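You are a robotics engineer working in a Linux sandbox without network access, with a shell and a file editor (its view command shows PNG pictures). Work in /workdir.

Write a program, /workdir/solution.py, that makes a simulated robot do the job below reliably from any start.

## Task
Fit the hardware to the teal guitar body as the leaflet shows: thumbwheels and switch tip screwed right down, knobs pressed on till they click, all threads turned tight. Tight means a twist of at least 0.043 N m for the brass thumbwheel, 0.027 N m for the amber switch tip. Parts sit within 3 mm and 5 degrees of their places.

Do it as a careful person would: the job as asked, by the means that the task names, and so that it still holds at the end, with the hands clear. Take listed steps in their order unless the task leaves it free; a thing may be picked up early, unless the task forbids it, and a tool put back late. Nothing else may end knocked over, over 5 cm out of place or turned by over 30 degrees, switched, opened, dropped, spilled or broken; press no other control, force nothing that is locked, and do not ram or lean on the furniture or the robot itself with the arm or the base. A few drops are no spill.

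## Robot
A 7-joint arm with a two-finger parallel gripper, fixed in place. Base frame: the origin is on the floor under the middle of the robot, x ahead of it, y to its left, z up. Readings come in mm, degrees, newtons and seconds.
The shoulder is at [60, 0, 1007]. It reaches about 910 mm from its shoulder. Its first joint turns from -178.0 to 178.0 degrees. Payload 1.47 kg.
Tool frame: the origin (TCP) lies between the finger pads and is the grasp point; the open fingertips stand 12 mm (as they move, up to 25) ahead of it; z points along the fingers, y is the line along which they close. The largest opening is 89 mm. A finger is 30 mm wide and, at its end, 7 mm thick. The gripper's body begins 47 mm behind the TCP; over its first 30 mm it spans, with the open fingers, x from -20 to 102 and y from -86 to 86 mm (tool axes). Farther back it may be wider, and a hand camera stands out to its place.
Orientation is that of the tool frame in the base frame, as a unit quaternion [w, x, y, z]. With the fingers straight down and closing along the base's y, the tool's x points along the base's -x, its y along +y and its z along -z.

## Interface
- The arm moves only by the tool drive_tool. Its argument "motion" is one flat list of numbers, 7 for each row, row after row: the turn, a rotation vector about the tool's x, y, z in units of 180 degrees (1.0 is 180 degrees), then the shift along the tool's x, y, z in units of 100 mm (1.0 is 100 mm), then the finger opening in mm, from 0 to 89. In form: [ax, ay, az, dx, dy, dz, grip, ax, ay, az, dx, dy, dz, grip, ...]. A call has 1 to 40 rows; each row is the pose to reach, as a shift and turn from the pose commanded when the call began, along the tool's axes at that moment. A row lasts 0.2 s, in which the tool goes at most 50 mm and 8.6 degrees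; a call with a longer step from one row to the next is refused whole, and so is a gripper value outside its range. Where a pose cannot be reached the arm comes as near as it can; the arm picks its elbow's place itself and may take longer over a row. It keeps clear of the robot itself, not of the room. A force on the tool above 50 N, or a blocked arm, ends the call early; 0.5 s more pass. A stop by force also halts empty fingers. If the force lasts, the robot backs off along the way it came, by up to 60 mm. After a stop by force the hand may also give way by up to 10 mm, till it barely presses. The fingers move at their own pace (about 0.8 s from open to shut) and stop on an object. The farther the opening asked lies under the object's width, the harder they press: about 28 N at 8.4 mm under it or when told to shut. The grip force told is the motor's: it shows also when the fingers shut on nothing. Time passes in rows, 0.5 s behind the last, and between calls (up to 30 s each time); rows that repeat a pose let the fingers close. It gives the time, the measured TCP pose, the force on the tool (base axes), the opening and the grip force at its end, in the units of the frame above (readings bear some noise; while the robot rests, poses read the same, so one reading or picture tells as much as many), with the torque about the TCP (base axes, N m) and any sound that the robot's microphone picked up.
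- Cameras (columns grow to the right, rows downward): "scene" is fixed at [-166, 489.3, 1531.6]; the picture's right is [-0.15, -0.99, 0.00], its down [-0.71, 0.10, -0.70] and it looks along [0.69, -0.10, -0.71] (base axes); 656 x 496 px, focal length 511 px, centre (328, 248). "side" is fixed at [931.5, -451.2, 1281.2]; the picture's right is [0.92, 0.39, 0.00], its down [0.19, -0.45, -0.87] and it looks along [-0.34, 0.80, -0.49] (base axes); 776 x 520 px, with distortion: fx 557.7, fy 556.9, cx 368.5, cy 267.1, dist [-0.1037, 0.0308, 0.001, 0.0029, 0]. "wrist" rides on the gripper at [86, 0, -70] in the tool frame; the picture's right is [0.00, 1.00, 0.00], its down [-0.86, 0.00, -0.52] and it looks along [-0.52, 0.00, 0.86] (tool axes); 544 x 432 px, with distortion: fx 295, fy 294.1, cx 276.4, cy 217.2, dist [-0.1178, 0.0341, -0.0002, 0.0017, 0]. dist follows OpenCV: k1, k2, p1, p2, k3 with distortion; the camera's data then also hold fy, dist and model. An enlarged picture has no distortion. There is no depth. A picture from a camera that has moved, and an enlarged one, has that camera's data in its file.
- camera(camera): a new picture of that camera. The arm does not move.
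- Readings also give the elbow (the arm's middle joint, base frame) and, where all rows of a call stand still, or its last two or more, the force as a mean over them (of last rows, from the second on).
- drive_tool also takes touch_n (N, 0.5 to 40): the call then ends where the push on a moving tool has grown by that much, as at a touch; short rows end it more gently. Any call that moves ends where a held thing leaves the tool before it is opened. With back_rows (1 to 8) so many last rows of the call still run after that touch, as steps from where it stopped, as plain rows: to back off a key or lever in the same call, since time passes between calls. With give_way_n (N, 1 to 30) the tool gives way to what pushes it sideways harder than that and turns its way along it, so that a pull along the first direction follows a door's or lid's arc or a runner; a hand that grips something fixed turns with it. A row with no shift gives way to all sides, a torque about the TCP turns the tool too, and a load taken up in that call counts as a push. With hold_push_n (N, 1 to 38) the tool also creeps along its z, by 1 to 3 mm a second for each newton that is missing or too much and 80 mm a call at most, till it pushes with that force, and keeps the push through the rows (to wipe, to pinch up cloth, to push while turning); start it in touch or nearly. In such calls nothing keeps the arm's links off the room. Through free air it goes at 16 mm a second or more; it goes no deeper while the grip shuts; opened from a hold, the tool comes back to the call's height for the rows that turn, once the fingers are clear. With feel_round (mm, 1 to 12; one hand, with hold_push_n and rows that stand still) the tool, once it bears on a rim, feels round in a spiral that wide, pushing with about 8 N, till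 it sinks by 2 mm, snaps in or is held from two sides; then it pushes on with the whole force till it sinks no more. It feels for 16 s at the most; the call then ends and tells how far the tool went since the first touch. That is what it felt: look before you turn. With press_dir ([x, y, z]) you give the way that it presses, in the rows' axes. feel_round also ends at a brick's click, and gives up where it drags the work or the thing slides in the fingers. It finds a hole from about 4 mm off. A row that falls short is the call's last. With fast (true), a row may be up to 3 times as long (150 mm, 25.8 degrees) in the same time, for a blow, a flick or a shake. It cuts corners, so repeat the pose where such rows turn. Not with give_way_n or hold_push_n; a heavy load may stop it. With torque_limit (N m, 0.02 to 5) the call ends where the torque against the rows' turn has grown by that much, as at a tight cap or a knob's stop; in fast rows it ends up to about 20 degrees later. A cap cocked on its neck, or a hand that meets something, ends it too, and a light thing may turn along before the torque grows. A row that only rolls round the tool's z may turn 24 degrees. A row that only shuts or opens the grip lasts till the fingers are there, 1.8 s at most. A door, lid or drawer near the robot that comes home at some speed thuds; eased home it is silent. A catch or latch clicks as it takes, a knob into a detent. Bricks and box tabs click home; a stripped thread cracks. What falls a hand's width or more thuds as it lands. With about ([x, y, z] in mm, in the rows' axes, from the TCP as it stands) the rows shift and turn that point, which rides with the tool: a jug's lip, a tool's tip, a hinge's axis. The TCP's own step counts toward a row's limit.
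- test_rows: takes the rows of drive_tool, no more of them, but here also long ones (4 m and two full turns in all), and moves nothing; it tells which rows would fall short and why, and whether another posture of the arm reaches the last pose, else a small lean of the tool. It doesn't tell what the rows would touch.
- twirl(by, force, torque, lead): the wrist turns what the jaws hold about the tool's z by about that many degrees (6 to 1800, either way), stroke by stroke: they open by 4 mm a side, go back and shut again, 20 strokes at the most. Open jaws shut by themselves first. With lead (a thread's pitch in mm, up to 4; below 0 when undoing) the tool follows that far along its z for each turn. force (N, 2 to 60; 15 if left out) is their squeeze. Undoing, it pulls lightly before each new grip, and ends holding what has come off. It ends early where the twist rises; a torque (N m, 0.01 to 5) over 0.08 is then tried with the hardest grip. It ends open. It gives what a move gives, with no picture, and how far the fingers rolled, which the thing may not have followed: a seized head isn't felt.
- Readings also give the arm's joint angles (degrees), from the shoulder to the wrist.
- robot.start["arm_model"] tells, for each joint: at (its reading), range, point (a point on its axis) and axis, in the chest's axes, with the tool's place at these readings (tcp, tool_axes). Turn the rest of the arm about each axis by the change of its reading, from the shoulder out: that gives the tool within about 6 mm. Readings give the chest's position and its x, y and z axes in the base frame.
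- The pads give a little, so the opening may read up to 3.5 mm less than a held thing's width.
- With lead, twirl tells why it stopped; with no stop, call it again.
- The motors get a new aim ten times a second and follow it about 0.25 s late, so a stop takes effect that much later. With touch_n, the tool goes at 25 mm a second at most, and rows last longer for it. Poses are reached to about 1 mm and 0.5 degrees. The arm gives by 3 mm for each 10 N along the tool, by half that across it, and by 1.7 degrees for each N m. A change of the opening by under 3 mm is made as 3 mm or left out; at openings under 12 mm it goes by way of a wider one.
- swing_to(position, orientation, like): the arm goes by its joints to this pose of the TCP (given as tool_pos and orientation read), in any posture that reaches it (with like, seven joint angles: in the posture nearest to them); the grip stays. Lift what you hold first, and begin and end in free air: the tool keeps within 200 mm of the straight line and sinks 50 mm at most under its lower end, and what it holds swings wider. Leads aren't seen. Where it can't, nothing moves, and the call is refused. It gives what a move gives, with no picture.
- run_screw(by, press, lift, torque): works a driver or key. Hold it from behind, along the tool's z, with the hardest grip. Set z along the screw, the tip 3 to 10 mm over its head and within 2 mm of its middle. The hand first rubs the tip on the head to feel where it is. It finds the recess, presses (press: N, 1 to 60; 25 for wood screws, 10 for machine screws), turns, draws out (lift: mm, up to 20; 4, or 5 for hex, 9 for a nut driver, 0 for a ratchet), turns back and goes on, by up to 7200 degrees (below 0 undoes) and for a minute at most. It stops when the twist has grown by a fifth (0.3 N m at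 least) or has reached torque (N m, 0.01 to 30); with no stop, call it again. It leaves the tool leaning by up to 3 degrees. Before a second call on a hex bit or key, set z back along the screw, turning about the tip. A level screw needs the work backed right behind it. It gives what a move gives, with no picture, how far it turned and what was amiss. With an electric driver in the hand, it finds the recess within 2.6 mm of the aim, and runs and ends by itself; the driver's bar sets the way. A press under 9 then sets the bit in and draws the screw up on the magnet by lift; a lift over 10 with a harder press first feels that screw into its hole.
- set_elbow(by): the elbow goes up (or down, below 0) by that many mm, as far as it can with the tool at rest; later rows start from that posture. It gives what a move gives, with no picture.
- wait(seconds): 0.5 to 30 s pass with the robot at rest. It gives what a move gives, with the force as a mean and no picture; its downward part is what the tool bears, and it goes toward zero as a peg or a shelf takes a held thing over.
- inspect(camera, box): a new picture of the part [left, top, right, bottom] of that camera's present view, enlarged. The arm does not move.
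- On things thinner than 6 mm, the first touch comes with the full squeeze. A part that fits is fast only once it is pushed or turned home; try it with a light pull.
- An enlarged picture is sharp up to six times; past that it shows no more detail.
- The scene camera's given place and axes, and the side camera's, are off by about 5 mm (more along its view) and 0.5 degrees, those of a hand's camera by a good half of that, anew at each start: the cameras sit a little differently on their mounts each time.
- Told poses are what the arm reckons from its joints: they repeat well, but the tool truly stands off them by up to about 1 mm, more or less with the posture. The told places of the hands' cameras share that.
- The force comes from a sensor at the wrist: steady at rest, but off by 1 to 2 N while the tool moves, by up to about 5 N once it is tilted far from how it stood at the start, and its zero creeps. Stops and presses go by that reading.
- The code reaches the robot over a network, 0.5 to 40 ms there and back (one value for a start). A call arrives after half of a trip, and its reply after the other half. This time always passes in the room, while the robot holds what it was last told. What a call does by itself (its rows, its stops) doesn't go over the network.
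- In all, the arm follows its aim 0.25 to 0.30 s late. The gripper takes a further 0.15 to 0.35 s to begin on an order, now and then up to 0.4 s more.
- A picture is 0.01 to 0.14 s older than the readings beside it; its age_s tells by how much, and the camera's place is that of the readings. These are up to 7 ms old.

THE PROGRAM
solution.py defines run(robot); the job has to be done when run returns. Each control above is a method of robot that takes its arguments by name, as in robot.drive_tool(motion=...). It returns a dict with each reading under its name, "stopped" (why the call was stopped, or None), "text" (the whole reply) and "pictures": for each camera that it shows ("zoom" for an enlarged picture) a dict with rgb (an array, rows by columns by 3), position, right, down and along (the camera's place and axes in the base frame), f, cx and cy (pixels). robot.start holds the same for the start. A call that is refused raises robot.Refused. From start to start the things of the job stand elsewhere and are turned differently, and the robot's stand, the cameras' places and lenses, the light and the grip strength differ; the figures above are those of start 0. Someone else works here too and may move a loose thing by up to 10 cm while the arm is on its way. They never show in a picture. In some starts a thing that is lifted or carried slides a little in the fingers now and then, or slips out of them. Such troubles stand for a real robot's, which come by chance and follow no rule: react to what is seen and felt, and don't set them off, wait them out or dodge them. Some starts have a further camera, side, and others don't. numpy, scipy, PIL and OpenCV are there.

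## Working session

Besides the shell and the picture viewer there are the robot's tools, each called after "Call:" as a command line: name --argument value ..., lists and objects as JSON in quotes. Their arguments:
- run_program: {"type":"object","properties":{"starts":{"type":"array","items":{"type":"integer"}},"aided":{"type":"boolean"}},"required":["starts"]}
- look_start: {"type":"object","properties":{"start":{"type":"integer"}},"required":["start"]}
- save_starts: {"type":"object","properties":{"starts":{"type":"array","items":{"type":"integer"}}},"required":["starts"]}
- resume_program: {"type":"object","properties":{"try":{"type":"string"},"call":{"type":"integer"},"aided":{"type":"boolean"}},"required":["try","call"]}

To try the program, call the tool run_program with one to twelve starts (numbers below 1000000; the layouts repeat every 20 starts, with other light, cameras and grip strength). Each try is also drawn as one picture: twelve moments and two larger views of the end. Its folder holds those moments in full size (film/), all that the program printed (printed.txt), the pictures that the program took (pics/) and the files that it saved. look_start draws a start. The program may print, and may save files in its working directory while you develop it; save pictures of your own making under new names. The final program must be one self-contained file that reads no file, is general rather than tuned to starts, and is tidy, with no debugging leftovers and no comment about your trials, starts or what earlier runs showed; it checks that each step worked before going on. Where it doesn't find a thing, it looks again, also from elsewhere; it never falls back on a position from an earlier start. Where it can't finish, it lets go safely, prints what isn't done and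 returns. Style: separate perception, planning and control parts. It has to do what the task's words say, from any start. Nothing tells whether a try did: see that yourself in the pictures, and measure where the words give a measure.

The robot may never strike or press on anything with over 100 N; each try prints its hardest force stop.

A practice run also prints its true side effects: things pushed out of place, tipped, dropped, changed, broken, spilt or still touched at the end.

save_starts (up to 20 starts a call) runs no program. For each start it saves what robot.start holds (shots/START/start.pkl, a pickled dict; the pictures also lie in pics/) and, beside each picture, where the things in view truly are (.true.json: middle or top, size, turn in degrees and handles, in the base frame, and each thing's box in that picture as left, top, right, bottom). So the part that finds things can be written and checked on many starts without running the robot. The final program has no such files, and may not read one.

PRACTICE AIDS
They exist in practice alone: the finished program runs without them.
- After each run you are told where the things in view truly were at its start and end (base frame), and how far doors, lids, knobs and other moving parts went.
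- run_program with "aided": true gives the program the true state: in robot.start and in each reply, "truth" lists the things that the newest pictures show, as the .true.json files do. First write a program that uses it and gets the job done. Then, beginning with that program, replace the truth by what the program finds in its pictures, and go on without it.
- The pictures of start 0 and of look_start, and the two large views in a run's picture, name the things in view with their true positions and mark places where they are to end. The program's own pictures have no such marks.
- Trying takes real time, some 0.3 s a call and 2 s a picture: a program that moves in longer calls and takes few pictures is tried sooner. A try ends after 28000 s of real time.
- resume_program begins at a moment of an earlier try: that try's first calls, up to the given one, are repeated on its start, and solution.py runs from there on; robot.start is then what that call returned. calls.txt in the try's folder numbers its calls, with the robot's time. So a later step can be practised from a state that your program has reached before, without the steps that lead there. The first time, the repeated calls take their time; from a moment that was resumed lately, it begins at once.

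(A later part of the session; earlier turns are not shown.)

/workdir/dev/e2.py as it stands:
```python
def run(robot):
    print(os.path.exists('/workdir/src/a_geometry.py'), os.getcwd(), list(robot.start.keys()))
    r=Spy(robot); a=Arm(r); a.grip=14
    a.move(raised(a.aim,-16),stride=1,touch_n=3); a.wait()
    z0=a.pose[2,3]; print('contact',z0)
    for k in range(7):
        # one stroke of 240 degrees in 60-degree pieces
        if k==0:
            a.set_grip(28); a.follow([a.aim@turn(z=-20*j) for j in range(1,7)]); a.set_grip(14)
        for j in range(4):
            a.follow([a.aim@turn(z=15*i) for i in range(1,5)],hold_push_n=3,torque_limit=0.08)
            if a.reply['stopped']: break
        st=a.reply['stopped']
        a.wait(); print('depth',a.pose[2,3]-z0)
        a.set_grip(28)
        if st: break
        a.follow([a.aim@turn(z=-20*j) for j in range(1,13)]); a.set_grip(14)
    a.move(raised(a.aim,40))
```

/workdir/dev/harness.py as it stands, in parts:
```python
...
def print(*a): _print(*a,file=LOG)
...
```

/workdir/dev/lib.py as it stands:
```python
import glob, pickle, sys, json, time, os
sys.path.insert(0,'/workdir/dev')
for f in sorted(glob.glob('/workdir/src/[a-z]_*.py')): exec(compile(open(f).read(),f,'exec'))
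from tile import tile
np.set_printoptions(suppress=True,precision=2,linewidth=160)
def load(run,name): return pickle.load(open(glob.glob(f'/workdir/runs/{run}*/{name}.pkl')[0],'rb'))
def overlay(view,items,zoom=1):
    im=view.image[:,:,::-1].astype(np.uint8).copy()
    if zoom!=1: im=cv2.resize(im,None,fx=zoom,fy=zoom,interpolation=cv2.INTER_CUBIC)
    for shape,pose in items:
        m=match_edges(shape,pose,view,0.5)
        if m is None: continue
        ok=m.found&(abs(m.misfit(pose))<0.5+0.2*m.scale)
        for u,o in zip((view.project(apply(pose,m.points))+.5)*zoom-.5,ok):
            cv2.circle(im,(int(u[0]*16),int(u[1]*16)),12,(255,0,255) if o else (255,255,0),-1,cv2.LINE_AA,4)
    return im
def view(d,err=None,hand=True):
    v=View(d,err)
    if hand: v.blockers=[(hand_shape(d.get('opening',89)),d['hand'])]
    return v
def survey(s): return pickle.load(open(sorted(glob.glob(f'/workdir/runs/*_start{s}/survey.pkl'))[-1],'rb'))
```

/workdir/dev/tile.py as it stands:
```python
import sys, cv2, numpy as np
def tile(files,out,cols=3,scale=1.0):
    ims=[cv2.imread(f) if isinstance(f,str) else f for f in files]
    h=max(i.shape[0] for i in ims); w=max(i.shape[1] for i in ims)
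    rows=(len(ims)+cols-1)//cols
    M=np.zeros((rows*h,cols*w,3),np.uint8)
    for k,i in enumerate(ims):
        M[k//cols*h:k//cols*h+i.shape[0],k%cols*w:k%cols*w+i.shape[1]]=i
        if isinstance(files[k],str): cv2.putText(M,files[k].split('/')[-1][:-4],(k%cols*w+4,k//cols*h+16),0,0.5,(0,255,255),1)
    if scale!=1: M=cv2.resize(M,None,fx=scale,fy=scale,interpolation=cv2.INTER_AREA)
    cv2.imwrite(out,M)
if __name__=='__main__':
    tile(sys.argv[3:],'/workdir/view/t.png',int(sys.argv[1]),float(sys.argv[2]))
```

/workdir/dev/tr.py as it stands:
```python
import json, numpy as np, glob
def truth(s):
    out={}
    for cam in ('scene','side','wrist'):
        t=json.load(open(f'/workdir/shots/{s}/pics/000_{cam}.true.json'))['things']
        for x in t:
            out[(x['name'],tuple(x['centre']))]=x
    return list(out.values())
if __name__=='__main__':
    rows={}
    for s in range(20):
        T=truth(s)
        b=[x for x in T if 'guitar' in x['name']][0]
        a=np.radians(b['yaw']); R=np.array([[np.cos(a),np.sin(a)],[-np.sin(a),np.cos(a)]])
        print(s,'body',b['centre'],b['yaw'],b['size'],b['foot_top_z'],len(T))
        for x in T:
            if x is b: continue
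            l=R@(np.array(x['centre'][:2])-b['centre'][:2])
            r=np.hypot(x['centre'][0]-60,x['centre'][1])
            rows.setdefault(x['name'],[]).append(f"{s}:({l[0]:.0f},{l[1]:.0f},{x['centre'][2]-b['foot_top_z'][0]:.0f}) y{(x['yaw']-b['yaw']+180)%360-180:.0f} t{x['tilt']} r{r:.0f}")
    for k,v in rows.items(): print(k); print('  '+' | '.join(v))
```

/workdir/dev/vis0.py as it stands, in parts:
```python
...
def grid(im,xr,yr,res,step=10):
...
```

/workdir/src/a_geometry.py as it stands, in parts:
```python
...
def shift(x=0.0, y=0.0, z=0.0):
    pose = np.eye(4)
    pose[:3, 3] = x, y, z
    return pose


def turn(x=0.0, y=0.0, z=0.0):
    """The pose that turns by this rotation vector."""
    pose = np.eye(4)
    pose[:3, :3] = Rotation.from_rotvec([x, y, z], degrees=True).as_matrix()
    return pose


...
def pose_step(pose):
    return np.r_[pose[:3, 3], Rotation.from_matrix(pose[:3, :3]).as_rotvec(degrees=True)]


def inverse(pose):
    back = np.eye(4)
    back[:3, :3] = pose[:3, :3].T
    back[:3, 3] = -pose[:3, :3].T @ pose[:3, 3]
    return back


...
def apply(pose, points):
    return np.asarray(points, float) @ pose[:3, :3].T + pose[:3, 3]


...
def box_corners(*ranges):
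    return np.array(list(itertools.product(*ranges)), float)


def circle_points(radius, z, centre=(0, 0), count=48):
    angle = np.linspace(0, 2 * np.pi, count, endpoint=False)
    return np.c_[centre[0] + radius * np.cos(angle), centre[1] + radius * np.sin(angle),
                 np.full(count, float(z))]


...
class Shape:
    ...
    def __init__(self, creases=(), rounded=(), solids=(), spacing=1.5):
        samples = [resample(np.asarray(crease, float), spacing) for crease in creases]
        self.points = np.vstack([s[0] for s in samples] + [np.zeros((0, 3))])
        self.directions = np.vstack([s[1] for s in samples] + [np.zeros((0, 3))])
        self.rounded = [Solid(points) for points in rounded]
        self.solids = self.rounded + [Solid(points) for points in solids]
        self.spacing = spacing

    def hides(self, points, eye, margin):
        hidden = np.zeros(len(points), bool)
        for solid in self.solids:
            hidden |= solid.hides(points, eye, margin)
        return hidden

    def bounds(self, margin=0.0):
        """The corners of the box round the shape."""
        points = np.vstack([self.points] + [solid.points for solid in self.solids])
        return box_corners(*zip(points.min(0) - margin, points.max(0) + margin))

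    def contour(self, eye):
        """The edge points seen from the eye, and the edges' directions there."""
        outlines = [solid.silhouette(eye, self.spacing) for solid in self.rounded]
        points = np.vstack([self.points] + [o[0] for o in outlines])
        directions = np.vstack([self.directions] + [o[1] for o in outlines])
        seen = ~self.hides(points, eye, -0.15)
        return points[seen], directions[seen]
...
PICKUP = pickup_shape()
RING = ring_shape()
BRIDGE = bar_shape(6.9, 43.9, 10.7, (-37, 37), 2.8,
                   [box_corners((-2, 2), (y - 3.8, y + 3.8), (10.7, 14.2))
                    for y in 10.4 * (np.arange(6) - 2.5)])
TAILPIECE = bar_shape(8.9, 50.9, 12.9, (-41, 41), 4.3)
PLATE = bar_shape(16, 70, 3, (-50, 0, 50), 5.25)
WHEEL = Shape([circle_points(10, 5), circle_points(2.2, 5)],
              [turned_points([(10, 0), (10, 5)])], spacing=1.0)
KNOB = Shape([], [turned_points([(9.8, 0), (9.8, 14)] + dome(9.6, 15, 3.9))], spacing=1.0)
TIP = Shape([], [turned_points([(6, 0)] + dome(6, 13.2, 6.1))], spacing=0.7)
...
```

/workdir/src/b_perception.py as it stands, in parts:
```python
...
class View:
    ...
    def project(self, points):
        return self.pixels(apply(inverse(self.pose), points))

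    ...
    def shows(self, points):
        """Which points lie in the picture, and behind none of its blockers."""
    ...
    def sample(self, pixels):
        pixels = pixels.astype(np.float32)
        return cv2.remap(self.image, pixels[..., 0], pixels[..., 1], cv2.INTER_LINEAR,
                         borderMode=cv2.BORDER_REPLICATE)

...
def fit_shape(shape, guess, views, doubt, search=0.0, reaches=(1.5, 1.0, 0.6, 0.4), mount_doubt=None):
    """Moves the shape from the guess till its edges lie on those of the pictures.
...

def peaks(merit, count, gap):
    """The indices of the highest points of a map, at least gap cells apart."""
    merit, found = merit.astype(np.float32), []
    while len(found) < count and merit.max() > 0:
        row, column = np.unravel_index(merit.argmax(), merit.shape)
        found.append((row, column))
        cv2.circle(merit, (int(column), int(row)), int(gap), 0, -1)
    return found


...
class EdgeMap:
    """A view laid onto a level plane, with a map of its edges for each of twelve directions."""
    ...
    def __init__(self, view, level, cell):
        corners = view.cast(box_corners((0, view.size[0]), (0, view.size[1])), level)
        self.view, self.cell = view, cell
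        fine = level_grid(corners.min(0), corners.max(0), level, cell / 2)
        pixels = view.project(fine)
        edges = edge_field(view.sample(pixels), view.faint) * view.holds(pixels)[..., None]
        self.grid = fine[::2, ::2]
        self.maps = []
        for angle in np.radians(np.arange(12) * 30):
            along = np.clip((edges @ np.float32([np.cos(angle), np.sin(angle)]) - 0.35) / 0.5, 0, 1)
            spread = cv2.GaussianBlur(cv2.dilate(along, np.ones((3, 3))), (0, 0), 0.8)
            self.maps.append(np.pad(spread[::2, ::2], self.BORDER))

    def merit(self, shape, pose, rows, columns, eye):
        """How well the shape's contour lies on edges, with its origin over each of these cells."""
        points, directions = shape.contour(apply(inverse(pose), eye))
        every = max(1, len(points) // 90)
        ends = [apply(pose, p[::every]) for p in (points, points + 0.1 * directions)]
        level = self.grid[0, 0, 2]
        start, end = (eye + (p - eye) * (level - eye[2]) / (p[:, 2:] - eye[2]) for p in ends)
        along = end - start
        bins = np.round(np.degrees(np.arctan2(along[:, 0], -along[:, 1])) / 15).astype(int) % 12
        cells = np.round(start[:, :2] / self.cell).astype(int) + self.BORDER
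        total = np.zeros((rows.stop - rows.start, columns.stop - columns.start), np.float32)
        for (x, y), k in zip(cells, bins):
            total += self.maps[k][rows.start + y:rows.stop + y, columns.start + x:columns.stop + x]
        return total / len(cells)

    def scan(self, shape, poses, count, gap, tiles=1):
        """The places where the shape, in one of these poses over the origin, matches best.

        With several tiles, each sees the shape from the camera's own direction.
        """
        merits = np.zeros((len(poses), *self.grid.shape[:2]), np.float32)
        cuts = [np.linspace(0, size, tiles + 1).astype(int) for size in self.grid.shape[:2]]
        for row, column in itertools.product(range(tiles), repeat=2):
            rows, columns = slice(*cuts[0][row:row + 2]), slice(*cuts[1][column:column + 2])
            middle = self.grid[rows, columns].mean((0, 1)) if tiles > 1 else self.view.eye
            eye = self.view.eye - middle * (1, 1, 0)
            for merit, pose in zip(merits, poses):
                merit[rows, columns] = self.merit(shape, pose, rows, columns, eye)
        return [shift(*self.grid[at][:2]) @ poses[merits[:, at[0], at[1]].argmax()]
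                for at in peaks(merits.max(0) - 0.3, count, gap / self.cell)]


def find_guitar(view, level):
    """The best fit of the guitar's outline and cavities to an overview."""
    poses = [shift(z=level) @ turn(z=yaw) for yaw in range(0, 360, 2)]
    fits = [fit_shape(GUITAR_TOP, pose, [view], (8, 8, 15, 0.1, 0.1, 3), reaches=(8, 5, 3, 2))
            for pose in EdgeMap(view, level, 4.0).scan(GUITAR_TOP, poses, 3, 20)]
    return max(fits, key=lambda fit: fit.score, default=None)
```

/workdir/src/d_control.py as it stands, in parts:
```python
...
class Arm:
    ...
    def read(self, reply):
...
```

```bash
cd /workdir && python3 - <<'E'
import re
p='src/a_geometry.py'; s=open(p).read()
s=s.replace('''        self.spacing = spacing

    def hides(self, points, eye, margin):
        hidden = np.zeros(len(points), bool)
        for solid in self.solids:
            hidden |= solid.hides(points, eye, margin)
        return hidden

    def bounds(self, margin=0.0):
        """The corners of the box round the shape."""
        points = np.vstack([self.points] + [solid.points for solid in self.solids])
        return box_corners(*zip(points.min(0) - margin, points.max(0) + margin))
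''','''        self.spacing = spacing
        points = np.vstack([self.points] + [solid.points for solid in self.solids])
        self.low, self.high = points.min(0), points.max(0)
        self.middle = (self.low + self.high) / 2

    def hides(self, points, eye, margin):
        hidden = np.zeros(len(points), bool)
        for solid in self.solids:
            hidden |= solid.hides(points, eye, margin)
        return hidden

    def bounds(self, margin=0.0):
        """The corners of the box round the shape."""
        return box_corners(*zip(self.low - margin, self.high + margin))

    def holds(self, points, margin=0.0):
        """Which points lie in the box round the shape."""
        return ((points > self.low - margin) & (points < self.high + margin)).all(-1)
''')
open(p,'w').write(s)
p='src/b_perception.py'; s=open(p).read()
a=s.index('    def merit(self, shape'); b=s.index('def find_guitar')
s=s[:a]+'''    def merit(self, shape, pose, rows, columns, eye):
        """How well the shape's contour lies on edges, with its middle at each of these cells."""
        points, directions = shape.contour(apply(inverse(pose), eye))
        every = max(1, len(points) // 90)
        start, end, middle = (on_level(eye, apply(pose, p[::every]), self.level)
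                              for p in (points, points + 0.1 * directions, shape.middle[None]))
        along = end - start
        bins = np.round(np.degrees(np.arctan2(along[:, 0], -along[:, 1])) / 15).astype(int) % 12
        cells = np.round((start - middle)[:, :2] / self.cell).astype(int) + self.BORDER
        total = np.zeros((rows.stop - rows.start, columns.stop - columns.start), np.float32)
        for (x, y), k in zip(cells, bins):
            total += self.maps[k][rows.start + y:rows.stop + y, columns.start + x:columns.stop + x]
        return total / len(cells)

    def scan(self, shape, poses, count, gap, tiles=1):
        """The places where the shape, in one of these poses shifted sideways, matches best.

        With several tiles, each sees the shape from the camera's own direction.
        """
        merits = np.zeros((len(poses), *self.grid.shape[:2]), np.float32)
        cuts = [np.linspace(0, size, tiles + 1).astype(int) for size in self.grid.shape[:2]]
        for row, column in itertools.product(range(tiles), repeat=2):
            rows, columns = slice(*cuts[0][row:row + 2]), slice(*cuts[1][column:column + 2])
            middle = self.grid[rows, columns].mean((0, 1)) if tiles > 1 else self.view.eye
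            eye = self.view.eye - middle * (1, 1, 0)
            for merit, pose in zip(merits, poses):
                merit[rows, columns] = self.merit(shape, pose, rows, columns, eye)
        found = []
        for row, column in peaks(merits.max(0) - 0.3, count, gap / self.cell):
            pose = poses[merits[:, row, column].argmax()]
            middle = apply(pose, shape.middle)
            found.append(shift(*on_level(self.view.eye, self.grid[row, column], middle[2]) - middle) @ pose)
        return found


'''+s[b:]
s=s.replace("self.view, self.cell = view, cell","self.view, self.level, self.cell = view, level, cell")
s=s.replace('''def peaks(merit''','''def on_level(eye, points, level):
    """Where the eye sees the points on a level plane."""
    return eye + (points - eye) * (level - eye[2]) / (points[..., 2:] - eye[2])


def peaks(merit''')
open(p,'w').write(s)
E
cat > dev/t9.py <<'E'
from lib import *
NAMES={'pickup':PICKUP,'ring':RING,'six':BRIDGE,'tail':TAILPIECE,'plate':PLATE,'wheel':WHEEL,'knob':KNOB,'tip':TIP}
from tr import truth
def lying(sh,z,step): return [shift(z=z+sh.high[0])@turn(z=y)@turn(x=90) for y in range(0,360,step)]
def flat(z,step): return [shift(z=z)@turn(z=y) for y in range(0,180,step)]
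POSES={'pickup':(flat(745,6),3),'ring':(flat(745,4),1),'six':(flat(746,4),1),'tail':(flat(745,4),1),'plate':(flat(756,3),1),'wheel':(flat(755,180)+flat(744,180),3),
 'knob':(flat(745,180)+lying(KNOB,744,20),3),'tip':(flat(746,180)+lying(TIP,745,20),3)}
for s in map(int,sys.argv[1:]):
    d=survey(s); T=truth(s%20)
    for k,vd in enumerate(d['survey']):
        v=view(vd,d['error']); t0=time.time(); em=EdgeMap(v,758,1.5); out=[]
        for n,sh in NAMES.items():
            poses,tiles=POSES[n]
            for c in em.scan(sh,poses,4,10,tiles):
                small=sh in (WHEEL,KNOB,TIP)
                f=fit_shape(sh,c,[v],(3,3,4,5,5,5),reaches=(2.5,1.5,1,.6))
                m=apply(f.pose,sh.middle)
                near=min(T,key=lambda t:np.hypot(*(m-t['centre'])[:2])+1000*('board' in t['name']))
                ok=np.hypot(*(m-near['centre'])[:2])<6 and {'pickup':'k pickup|ge pickup'}.get(n,n).split('|') and any(w in near['name'] for w in {'pickup':'k pickup|ge pickup'}.get(n,n).split('|'))
                if ok or f.score>0.5: out.append(f"{'' if ok else '!'}{n}:{f.score:.2f}/{f.count}")
        print(s,k,f'{time.time()-t0:.1f}s',' '.join(out))
E
cd dev && python3 t9.py 34 37 38 22 26
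```

```text
34 0 2.4s pickup:0.93/242 !pickup:0.68/286 ring:0.77/480 ring:0.82/482 !ring:0.60/480 !ring:0.60/483 !six:0.64/369 !six:0.51/370 !tail:0.55/229 !tip:0.61/96
34 1 2.3s pickup:0.37/316 pickup:0.53/316 pickup:0.35/317 ring:0.87/482 !ring:0.69/481 !ring:0.59/482 !six:0.59/393 !six:0.56/391 !tail:0.54/325 !tail:0.58/327 !tip:0.63/100
34 2 2.4s six:0.85/378 !six:0.67/374 !six:0.68/374 !six:0.58/374 tail:0.89/301 !tail:0.63/297 !tail:0.63/301 plate:0.62/257 wheel:0.96/147 wheel:0.96/147 !wheel:0.74/147 !wheel:0.70/147 !knob:0.96/89 !knob:0.98/91 knob:1.00/92 knob:1.00/92 tip:0.96/97
34 3 2.3s six:0.78/370 !six:0.60/370 !tail:0.61/299 plate:0.97/386 !plate:0.72/386 !plate:0.73/386 !plate:0.55/407 wheel:1.00/147 wheel:0.87/147 !wheel:0.91/147 !wheel:0.80/147 knob:1.00/89 knob:0.92/89 !knob:0.91/89
37 0 2.3s pickup:0.34/316 pickup:0.46/316 ring:0.85/498 ring:0.84/480 !ring:0.52/492 !ring:0.67/493 !tip:0.65/98
37 1 2.5s pickup:0.94/316 pickup:0.89/316 !pickup:0.70/316 !pickup:0.68/317 ring:0.84/497 !ring:0.63/541 !ring:0.61/497 !ring:0.72/411 !tail:0.54/325 !knob:0.53/85 !tip:0.53/100
37 2 2.4s six:0.88/374 !six:0.70/374 !six:0.70/374 !six:0.57/374 tail:0.84/297 !tail:0.62/297 !plate:0.58/345 !plate:0.61/330 !plate:0.59/308 wheel:0.88/147 wheel:0.86/147 !wheel:0.80/147 !knob:0.85/92 knob:0.81/93 !knob:0.79/91 knob:1.00/92 !tip:0.58/101 tip:0.89/100
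37 3 2.4s six:0.80/370 !six:0.61/370 !six:0.61/370 !six:0.53/370 plate:0.94/386 !plate:0.73/386 !plate:0.73/386 !plate:0.63/386 wheel:1.00/147 wheel:0.99/147 !wheel:0.91/147 !wheel:0.53/147 knob:1.00/61 knob:0.76/95 !knob:0.81/89 !tip:0.51/101
38 0 2.3s pickup:0.47/317 ring:0.89/484 ring:0.93/495 !ring:0.66/458 !tail:0.51/299 !tail:0.62/324 !tail:0.52/301 !knob:0.67/88 !tip:0.60/94 !tip:0.52/92 !tip:0.60/99
38 1 2.4s pickup:0.94/317 !pickup:0.67/316 !pickup:0.65/316 ring:0.91/472 !ring:0.53/480 !ring:0.66/497 !ring:0.60/469 !six:0.50/373 !tail:0.51/325 !tail:0.51/325 !plate:0.53/350
38 2 2.3s six:0.69/374 !six:0.56/372 !six:0.54/378 tail:0.82/325 !plate:0.56/356 !plate:0.58/351 !plate:0.53/360 !plate:0.60/317 wheel:0.83/147 wheel:0.82/147 knob:0.65/82 !knob:0.79/92 !knob:0.73/91 !knob:0.56/93 !tip:0.63/99 !tip:0.67/93
38 3 2.4s six:0.77/393 !six:0.62/393 !six:0.58/393 !six:0.57/375 tail:0.58/320 plate:0.82/386 !plate:0.64/386 !plate:0.68/386 !plate:0.54/361 wheel:1.00/147 wheel:1.00/147 !wheel:0.88/147 knob:1.00/89 !knob:1.00/89 !knob:1.00/89 knob:0.60/92 tip:0.89/94
22 0 2.5s pickup:0.76/316 !pickup:0.51/316 ring:0.98/485 ring:0.88/498 !ring:0.75/480 !ring:0.73/497 !knob:0.52/89 !knob:0.52/85 !tip:0.63/92
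22 1 2.5s pickup:0.78/316 pickup:0.41/316 ring:0.89/496 !ring:0.64/496 !ring:0.62/496 ring:0.89/277 !knob:0.59/85 !knob:0.55/93 !tip:0.60/100 !tip:0.57/102
22 2 2.5s six:0.87/378 !six:0.69/374 !six:0.70/374 !six:0.59/374 tail:0.86/301 !tail:0.60/301 plate:0.59/276 !plate:0.57/388 wheel:0.88/147 !wheel:0.69/147 !wheel:0.73/147 wheel:0.83/147 knob:0.97/92 knob:0.90/92 !knob:0.92/91 !knob:0.79/91 tip:0.86/100
22 3 2.1s six:0.81/370 !six:0.65/370 plate:0.99/386 !plate:0.70/386 !plate:0.70/386 !plate:0.59/386 wheel:1.00/147 wheel:1.00/147 !wheel:0.91/137 !wheel:0.75/147 knob:1.00/89 !knob:0.83/89 knob:0.91/91 tip:0.82/98
26 0 2.3s pickup:0.95/317 pickup:0.38/282 !pickup:0.67/317 ring:0.85/480 ring:0.83/480 !ring:0.62/493 !tail:0.63/300 !tail:0.64/300 !tail:0.59/298 !plate:0.52/385 !plate:0.53/385 !plate:0.54/385
26 1 2.3s pickup:0.38/316 pickup:0.94/316 !pickup:0.69/316 ring:0.44/350 !ring:0.51/497 !tail:0.53/300 !tail:0.62/299
26 2 2.3s six:0.91/374 !six:0.68/374 !six:0.66/374 tail:0.39/297 !tail:0.52/301 !tail:0.53/301 wheel:0.86/147 wheel:0.86/147 !wheel:0.76/147 !wheel:0.63/147 !knob:0.77/92 knob:0.97/92 knob:0.48/92 !knob:0.79/91 !tip:0.62/94 tip:0.86/92
26 3 2.4s six:0.80/370 !six:0.59/370 !six:0.62/368 !six:0.51/370 plate:0.89/386 !plate:0.71/386 !plate:0.69/386 !plate:0.60/377 wheel:1.00/147 wheel:1.00/147 !wheel:0.91/147 !wheel:0.74/147 knob:1.00/89 !knob:1.00/89 knob:0.87/92 !knob:0.79/92 tip:0.41/97
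```

```bash
cd /workdir/dev && cat > t10.py <<'E'
from lib import *
def flat(z,step): return [shift(z=z)@turn(z=y) for y in range(0,180,step)]
ims=[]
for s,k in ((37,0),(34,1),(26,1),(22,1)):
    d=survey(s); v=view(d['survey'][k],d['error']); em=EdgeMap(v,758,1.5)
    cs=em.scan(PICKUP,flat(745,6),2,25,3)
    fs=[fit_shape(PICKUP,c,[v],(3,3,4,5,5,5),reaches=(2.5,1.5,1,.6)) for c in cs]
    for c,f in zip(cs,fs):
        u=v.project(apply(c,PICKUP.middle)).astype(int)*3
        for p in (c,f.pose):
            im=cv2.copyMakeBorder(overlay(v,[(PICKUP,p)],3),190,190,190,190,0)
            ims.append(im[u[1]:u[1]+380,u[0]:u[0]+380])
        print(s,k,pose_step(c),pose_step(inverse(c)@f.pose),f.score)
tile(ims,'/workdir/view/t.png',4,0.9)
E
python3 t10.py
```

```text
37 0 [648.58  57.85 745.     0.     0.   120.  ] [-0.4   1.26  1.51  0.04  1.12  1.62] 0.34177215189873417
37 0 [722.03  21.87 745.     0.     0.    42.  ] [-1.06 -0.69  5.81 -3.71 -4.83  0.84] 0.45569620253164556
34 1 [823.76   7.43 745.     0.     0.   138.  ] [-1.41  0.46 -1.84 -0.13  1.1   3.07] 0.3670886075949367
34 1 [744.32 142.33 745.     0.     0.   120.  ] [-1.5  -1.11 -0.59  0.72  6.95  2.91] 0.5316455696202531
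26 1 [840.    73.19 745.     0.     0.   132.  ] [ 0.3  -0.3   3.16 -2.35 -0.56  1.48] 0.379746835443038
26 1 [754.56 137.65 745.     0.     0.    42.  ] [-0.69 -0.43 -1.87  3.75  2.7   2.64] 0.939873417721519
22 1 [552.53 231.03 745.     0.     0.   126.  ] [ 1.67  2.13 -4.8   5.38 -6.4   3.07] 0.7816455696202531
22 1 [714.41 175.57 745.     0.     0.   150.  ] [ 1.13 -0.45 -3.56  0.48 -2.71 -1.92] 0.4050632911392405
```

View /workdir/view/t.png

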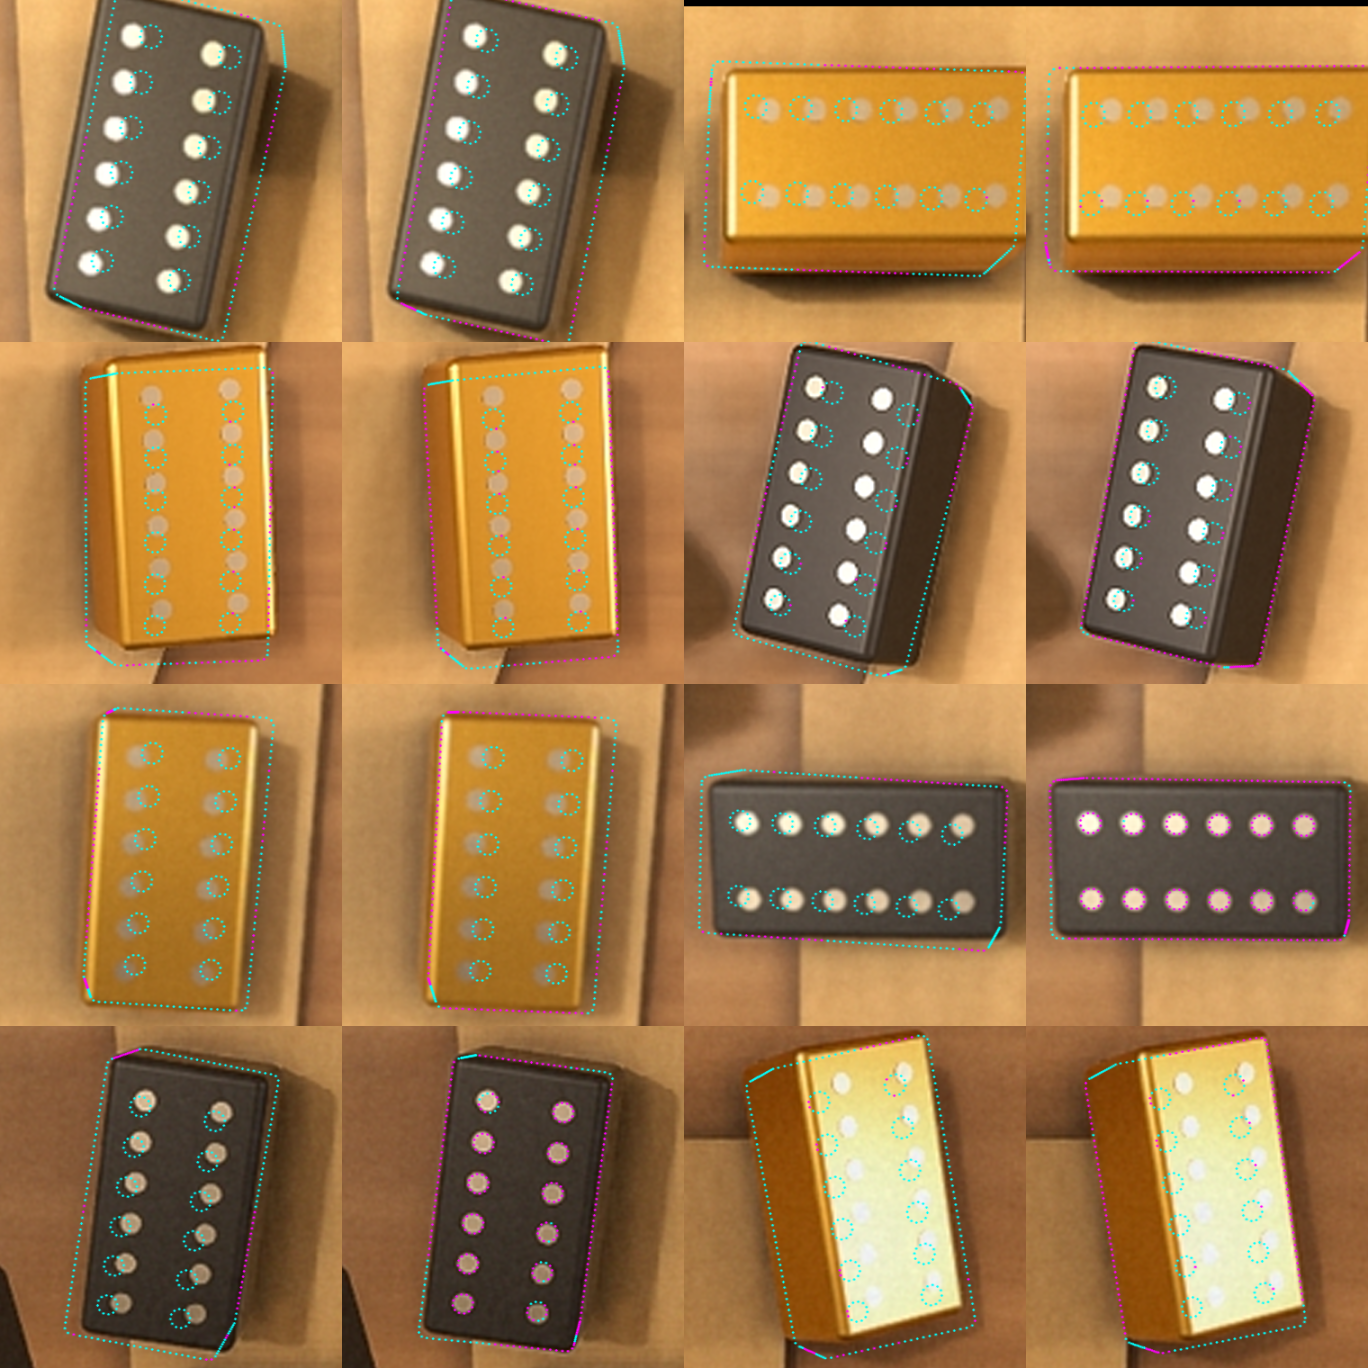

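```bash
cd /workdir/dev && cat > t11.py <<'E'
from lib import *
from tr import truth
def lying(sh,z,step): return [shift(z=z+sh.high[0])@turn(z=y)@turn(x=90) for y in range(0,360,step)]
def flat(z,step): return [shift(z=z)@turn(z=y) for y in range(0,180,step)]
K={'k pickup|ge pickup':(PICKUP,flat(745,6),3),'ring':(RING,flat(745,4),1),'six':(BRIDGE,flat(746,4),1),'tail':(TAILPIECE,flat(745,4),1),'plate':(PLATE,flat(756,3),1),'wheel':(WHEEL,flat(755,180)+flat(744,180),3),
 'knob':(KNOB,flat(745,180)+lying(KNOB,744,20),3),'tip':(TIP,flat(746,180)+lying(TIP,745,20),3)}
rows=[]
for s in (20,21,22,23,24,25,26,27,28,29,30,31,34,37,38,39):
    d=survey(s); T=truth(s%20)
    for k,vd in enumerate(d['survey']):
        v=view(vd,d['error']); em=EdgeMap(v,758,1.5)
        for n,(sh,poses,tiles) in K.items():
            for r,c in enumerate(em.scan(sh,poses,5,15,tiles)):
                m=apply(c,sh.middle)
                near=min(T,key=lambda t:np.hypot(*(m-t['centre'])[:2])+1000*('board' in t['name']))
                ok=np.hypot(*(m-near['centre'])[:2])<8 and any(w in near['name'] for w in n.split('|'))
                rows.append(dict(s=s,k=k,n=n,rank=r,c=c,ok=ok,near=near))
pickle.dump(rows,open('cands.pkl','wb'))
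E
time python3 t11.py
cat > t12.py <<'E'
from lib import *
SH={'k pickup|ge pickup':PICKUP,'ring':RING,'six':BRIDGE,'tail':TAILPIECE,'plate':PLATE,'wheel':WHEEL,'knob':KNOB,'tip':TIP}
rows=pickle.load(open('cands.pkl','rb')); V={}
def getv(s,k):
    if (s,k) not in V: d=survey(s); V[s,k]=view(d['survey'][k],d['error'])
    return V[s,k]
for n,sh in SH.items():
    R=[r for r in rows if r['n']==n and r['ok']]; sc=[]; t0=time.time()
    for r in R:
        v=getv(r['s'],r['k'])
        f=fit_shape(sh,r['c'],[v],(4,4,4,6,6,4),search=6,reaches=(2,1.5,1,.6)); sc.append(f.score)
    print(n,len(R),'ranks',np.bincount([r['rank'] for r in R]),np.percentile(sc,[0,10,25,50]),f'{(time.time()-t0)/len(R):.3f}s',[(r['s'],r['k'],round(x,2),r['near']['tilt']) for r,x in zip(R,sc) if x<0.68])
E
python3 t12.py
```

```text
k pickup|ge pickup 48 ranks [27 17  3  1] [0.39 0.67 0.82 0.9 ] 0.053s [(22, 1, 0.48, 20), (28, 0, 0.65, 0), (30, 1, 0.39, 21), (30, 1, 0.48, 14), (34, 1, 0.53, 18)]
ring 52 ranks [26 19  3  3  1] [0.37 0.73 0.81 0.84] 0.036s [(27, 1, 0.37, 0), (30, 0, 0.5, 10)]
six 32 ranks [32] [0.68 0.76 0.78 0.8 ] 0.069s []
tail 21 ranks [20  0  1] [0.48 0.66 0.73 0.8 ] 0.025s [(25, 2, 0.48, 0), (26, 2, 0.63, 21), (38, 3, 0.66, 9)]
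plate 19 ranks [18  1] [0.53 0.62 0.83 0.87] 0.026s [(22, 2, 0.6, 0), (31, 2, 0.53, 0), (34, 2, 0.62, 0)]
wheel 64 ranks [31 30  1  2] [0.74 0.84 0.86 0.96] 0.019s []
knob 61 ranks [25 12  8 15  1] [0.57 0.74 0.86 0.97] 0.019s [(20, 2, 0.6, 0), (31, 2, 0.57, 0), (38, 2, 0.67, 87), (38, 3, 0.58, 87)]
tip 23 ranks [4 2 6 9 2] [0.26 0.65 0.77 0.86] 0.019s [(25, 3, 0.62, 90), (26, 3, 0.26, 90), (29, 2, 0.64, 0)]
real	1m47.721s
user	1m46.657s
sys	0m0.305s
```

```bash
cd /workdir/dev && cat > t13.py <<'E'
from lib import *
from tr import truth
import collections
out=collections.defaultdict(list)
for s in (20,21,22,23,24,25,26,27,28,29,30,31,34,37,38,39):
    d=survey(s); T=truth(s%20)
    for k,vd in enumerate(d['survey']):
        v=view(vd,d['error']); bg=np.median(v.image.reshape(-1,3),0); out['view'].append(np.r_[bg,1])
        for t in T:
            if any(w in t['name'] for w in ('board','guitar','ring','plate','six')): continue
            c=np.array(t['centre'],float); c[2]+={'pickup':12,'tailpiece':6}.get(t['name'].split()[-1],0)
            r=6 if 'wheel' in t['name'] else 3
            p=circle_points(r,c[2],c[:2],12)
            if not v.shows(p).all(): continue
            col=np.median(v.sample(v.project(p)[None])[0],0)
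            out[t['name']].append(np.r_[col,col.max()/bg.max()])
for n,c in out.items():
    c=np.array(c); r,g,b,l=c.T
    print(f'{n:22s}',len(c),'R',np.percentile(r,[0,50,100]),'light',np.percentile(l,[0,10,50,90,100]),'g/r',np.percentile(g/r,[0,10,50,90,100]),'b/r',np.percentile(b/r,[0,10,50,90,100]))
E
python3 t13.py
```

```text
view                   64 R [141.   181.25 237.  ] light [1. 1. 1. 1. 1.] g/r [0.64 0.67 0.71 0.76 0.81] b/r [0.35 0.37 0.42 0.47 0.53]
black bridge pickup    27 R [ 49.47  87.08 124.42] light [0.32 0.38 0.5  0.6  0.67] g/r [0.8  0.83 0.87 0.91 0.92] b/r [0.62 0.66 0.72 0.78 0.81]
gold neck pickup       23 R [150.13 203.28 254.72] light [0.83 0.98 1.11 1.19 1.53] g/r [0.6  0.65 0.67 0.71 1.01] b/r [0.14 0.16 0.18 0.21 0.82]
black tailpiece        25 R [ 39.96 142.9  216.37] light [0.22 0.32 0.78 0.97 1.07] g/r [0.81 0.84 0.88 0.92 0.95] b/r [0.66 0.7  0.79 0.86 0.91]
brass thumbwheel       64 R [117.57 207.16 254.89] light [0.64 0.71 1.13 1.42 1.5 ] g/r [0.62 0.64 0.76 1.   1.02] b/r [0.11 0.12 0.25 0.96 1.02]
black dome knob        64 R [ 40.14  75.68 109.81] light [0.21 0.27 0.43 0.47 0.49] g/r [0.78 0.82 0.85 0.89 0.93] b/r [0.54 0.63 0.7  0.76 0.81]
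amber switch tip       32 R [132.33 205.1  255.  ] light [0.66 0.73 1.1  1.34 1.4 ] g/r [0.47 0.5  0.54 0.63 0.69] b/r [0.07 0.09 0.14 0.23 0.31]
```

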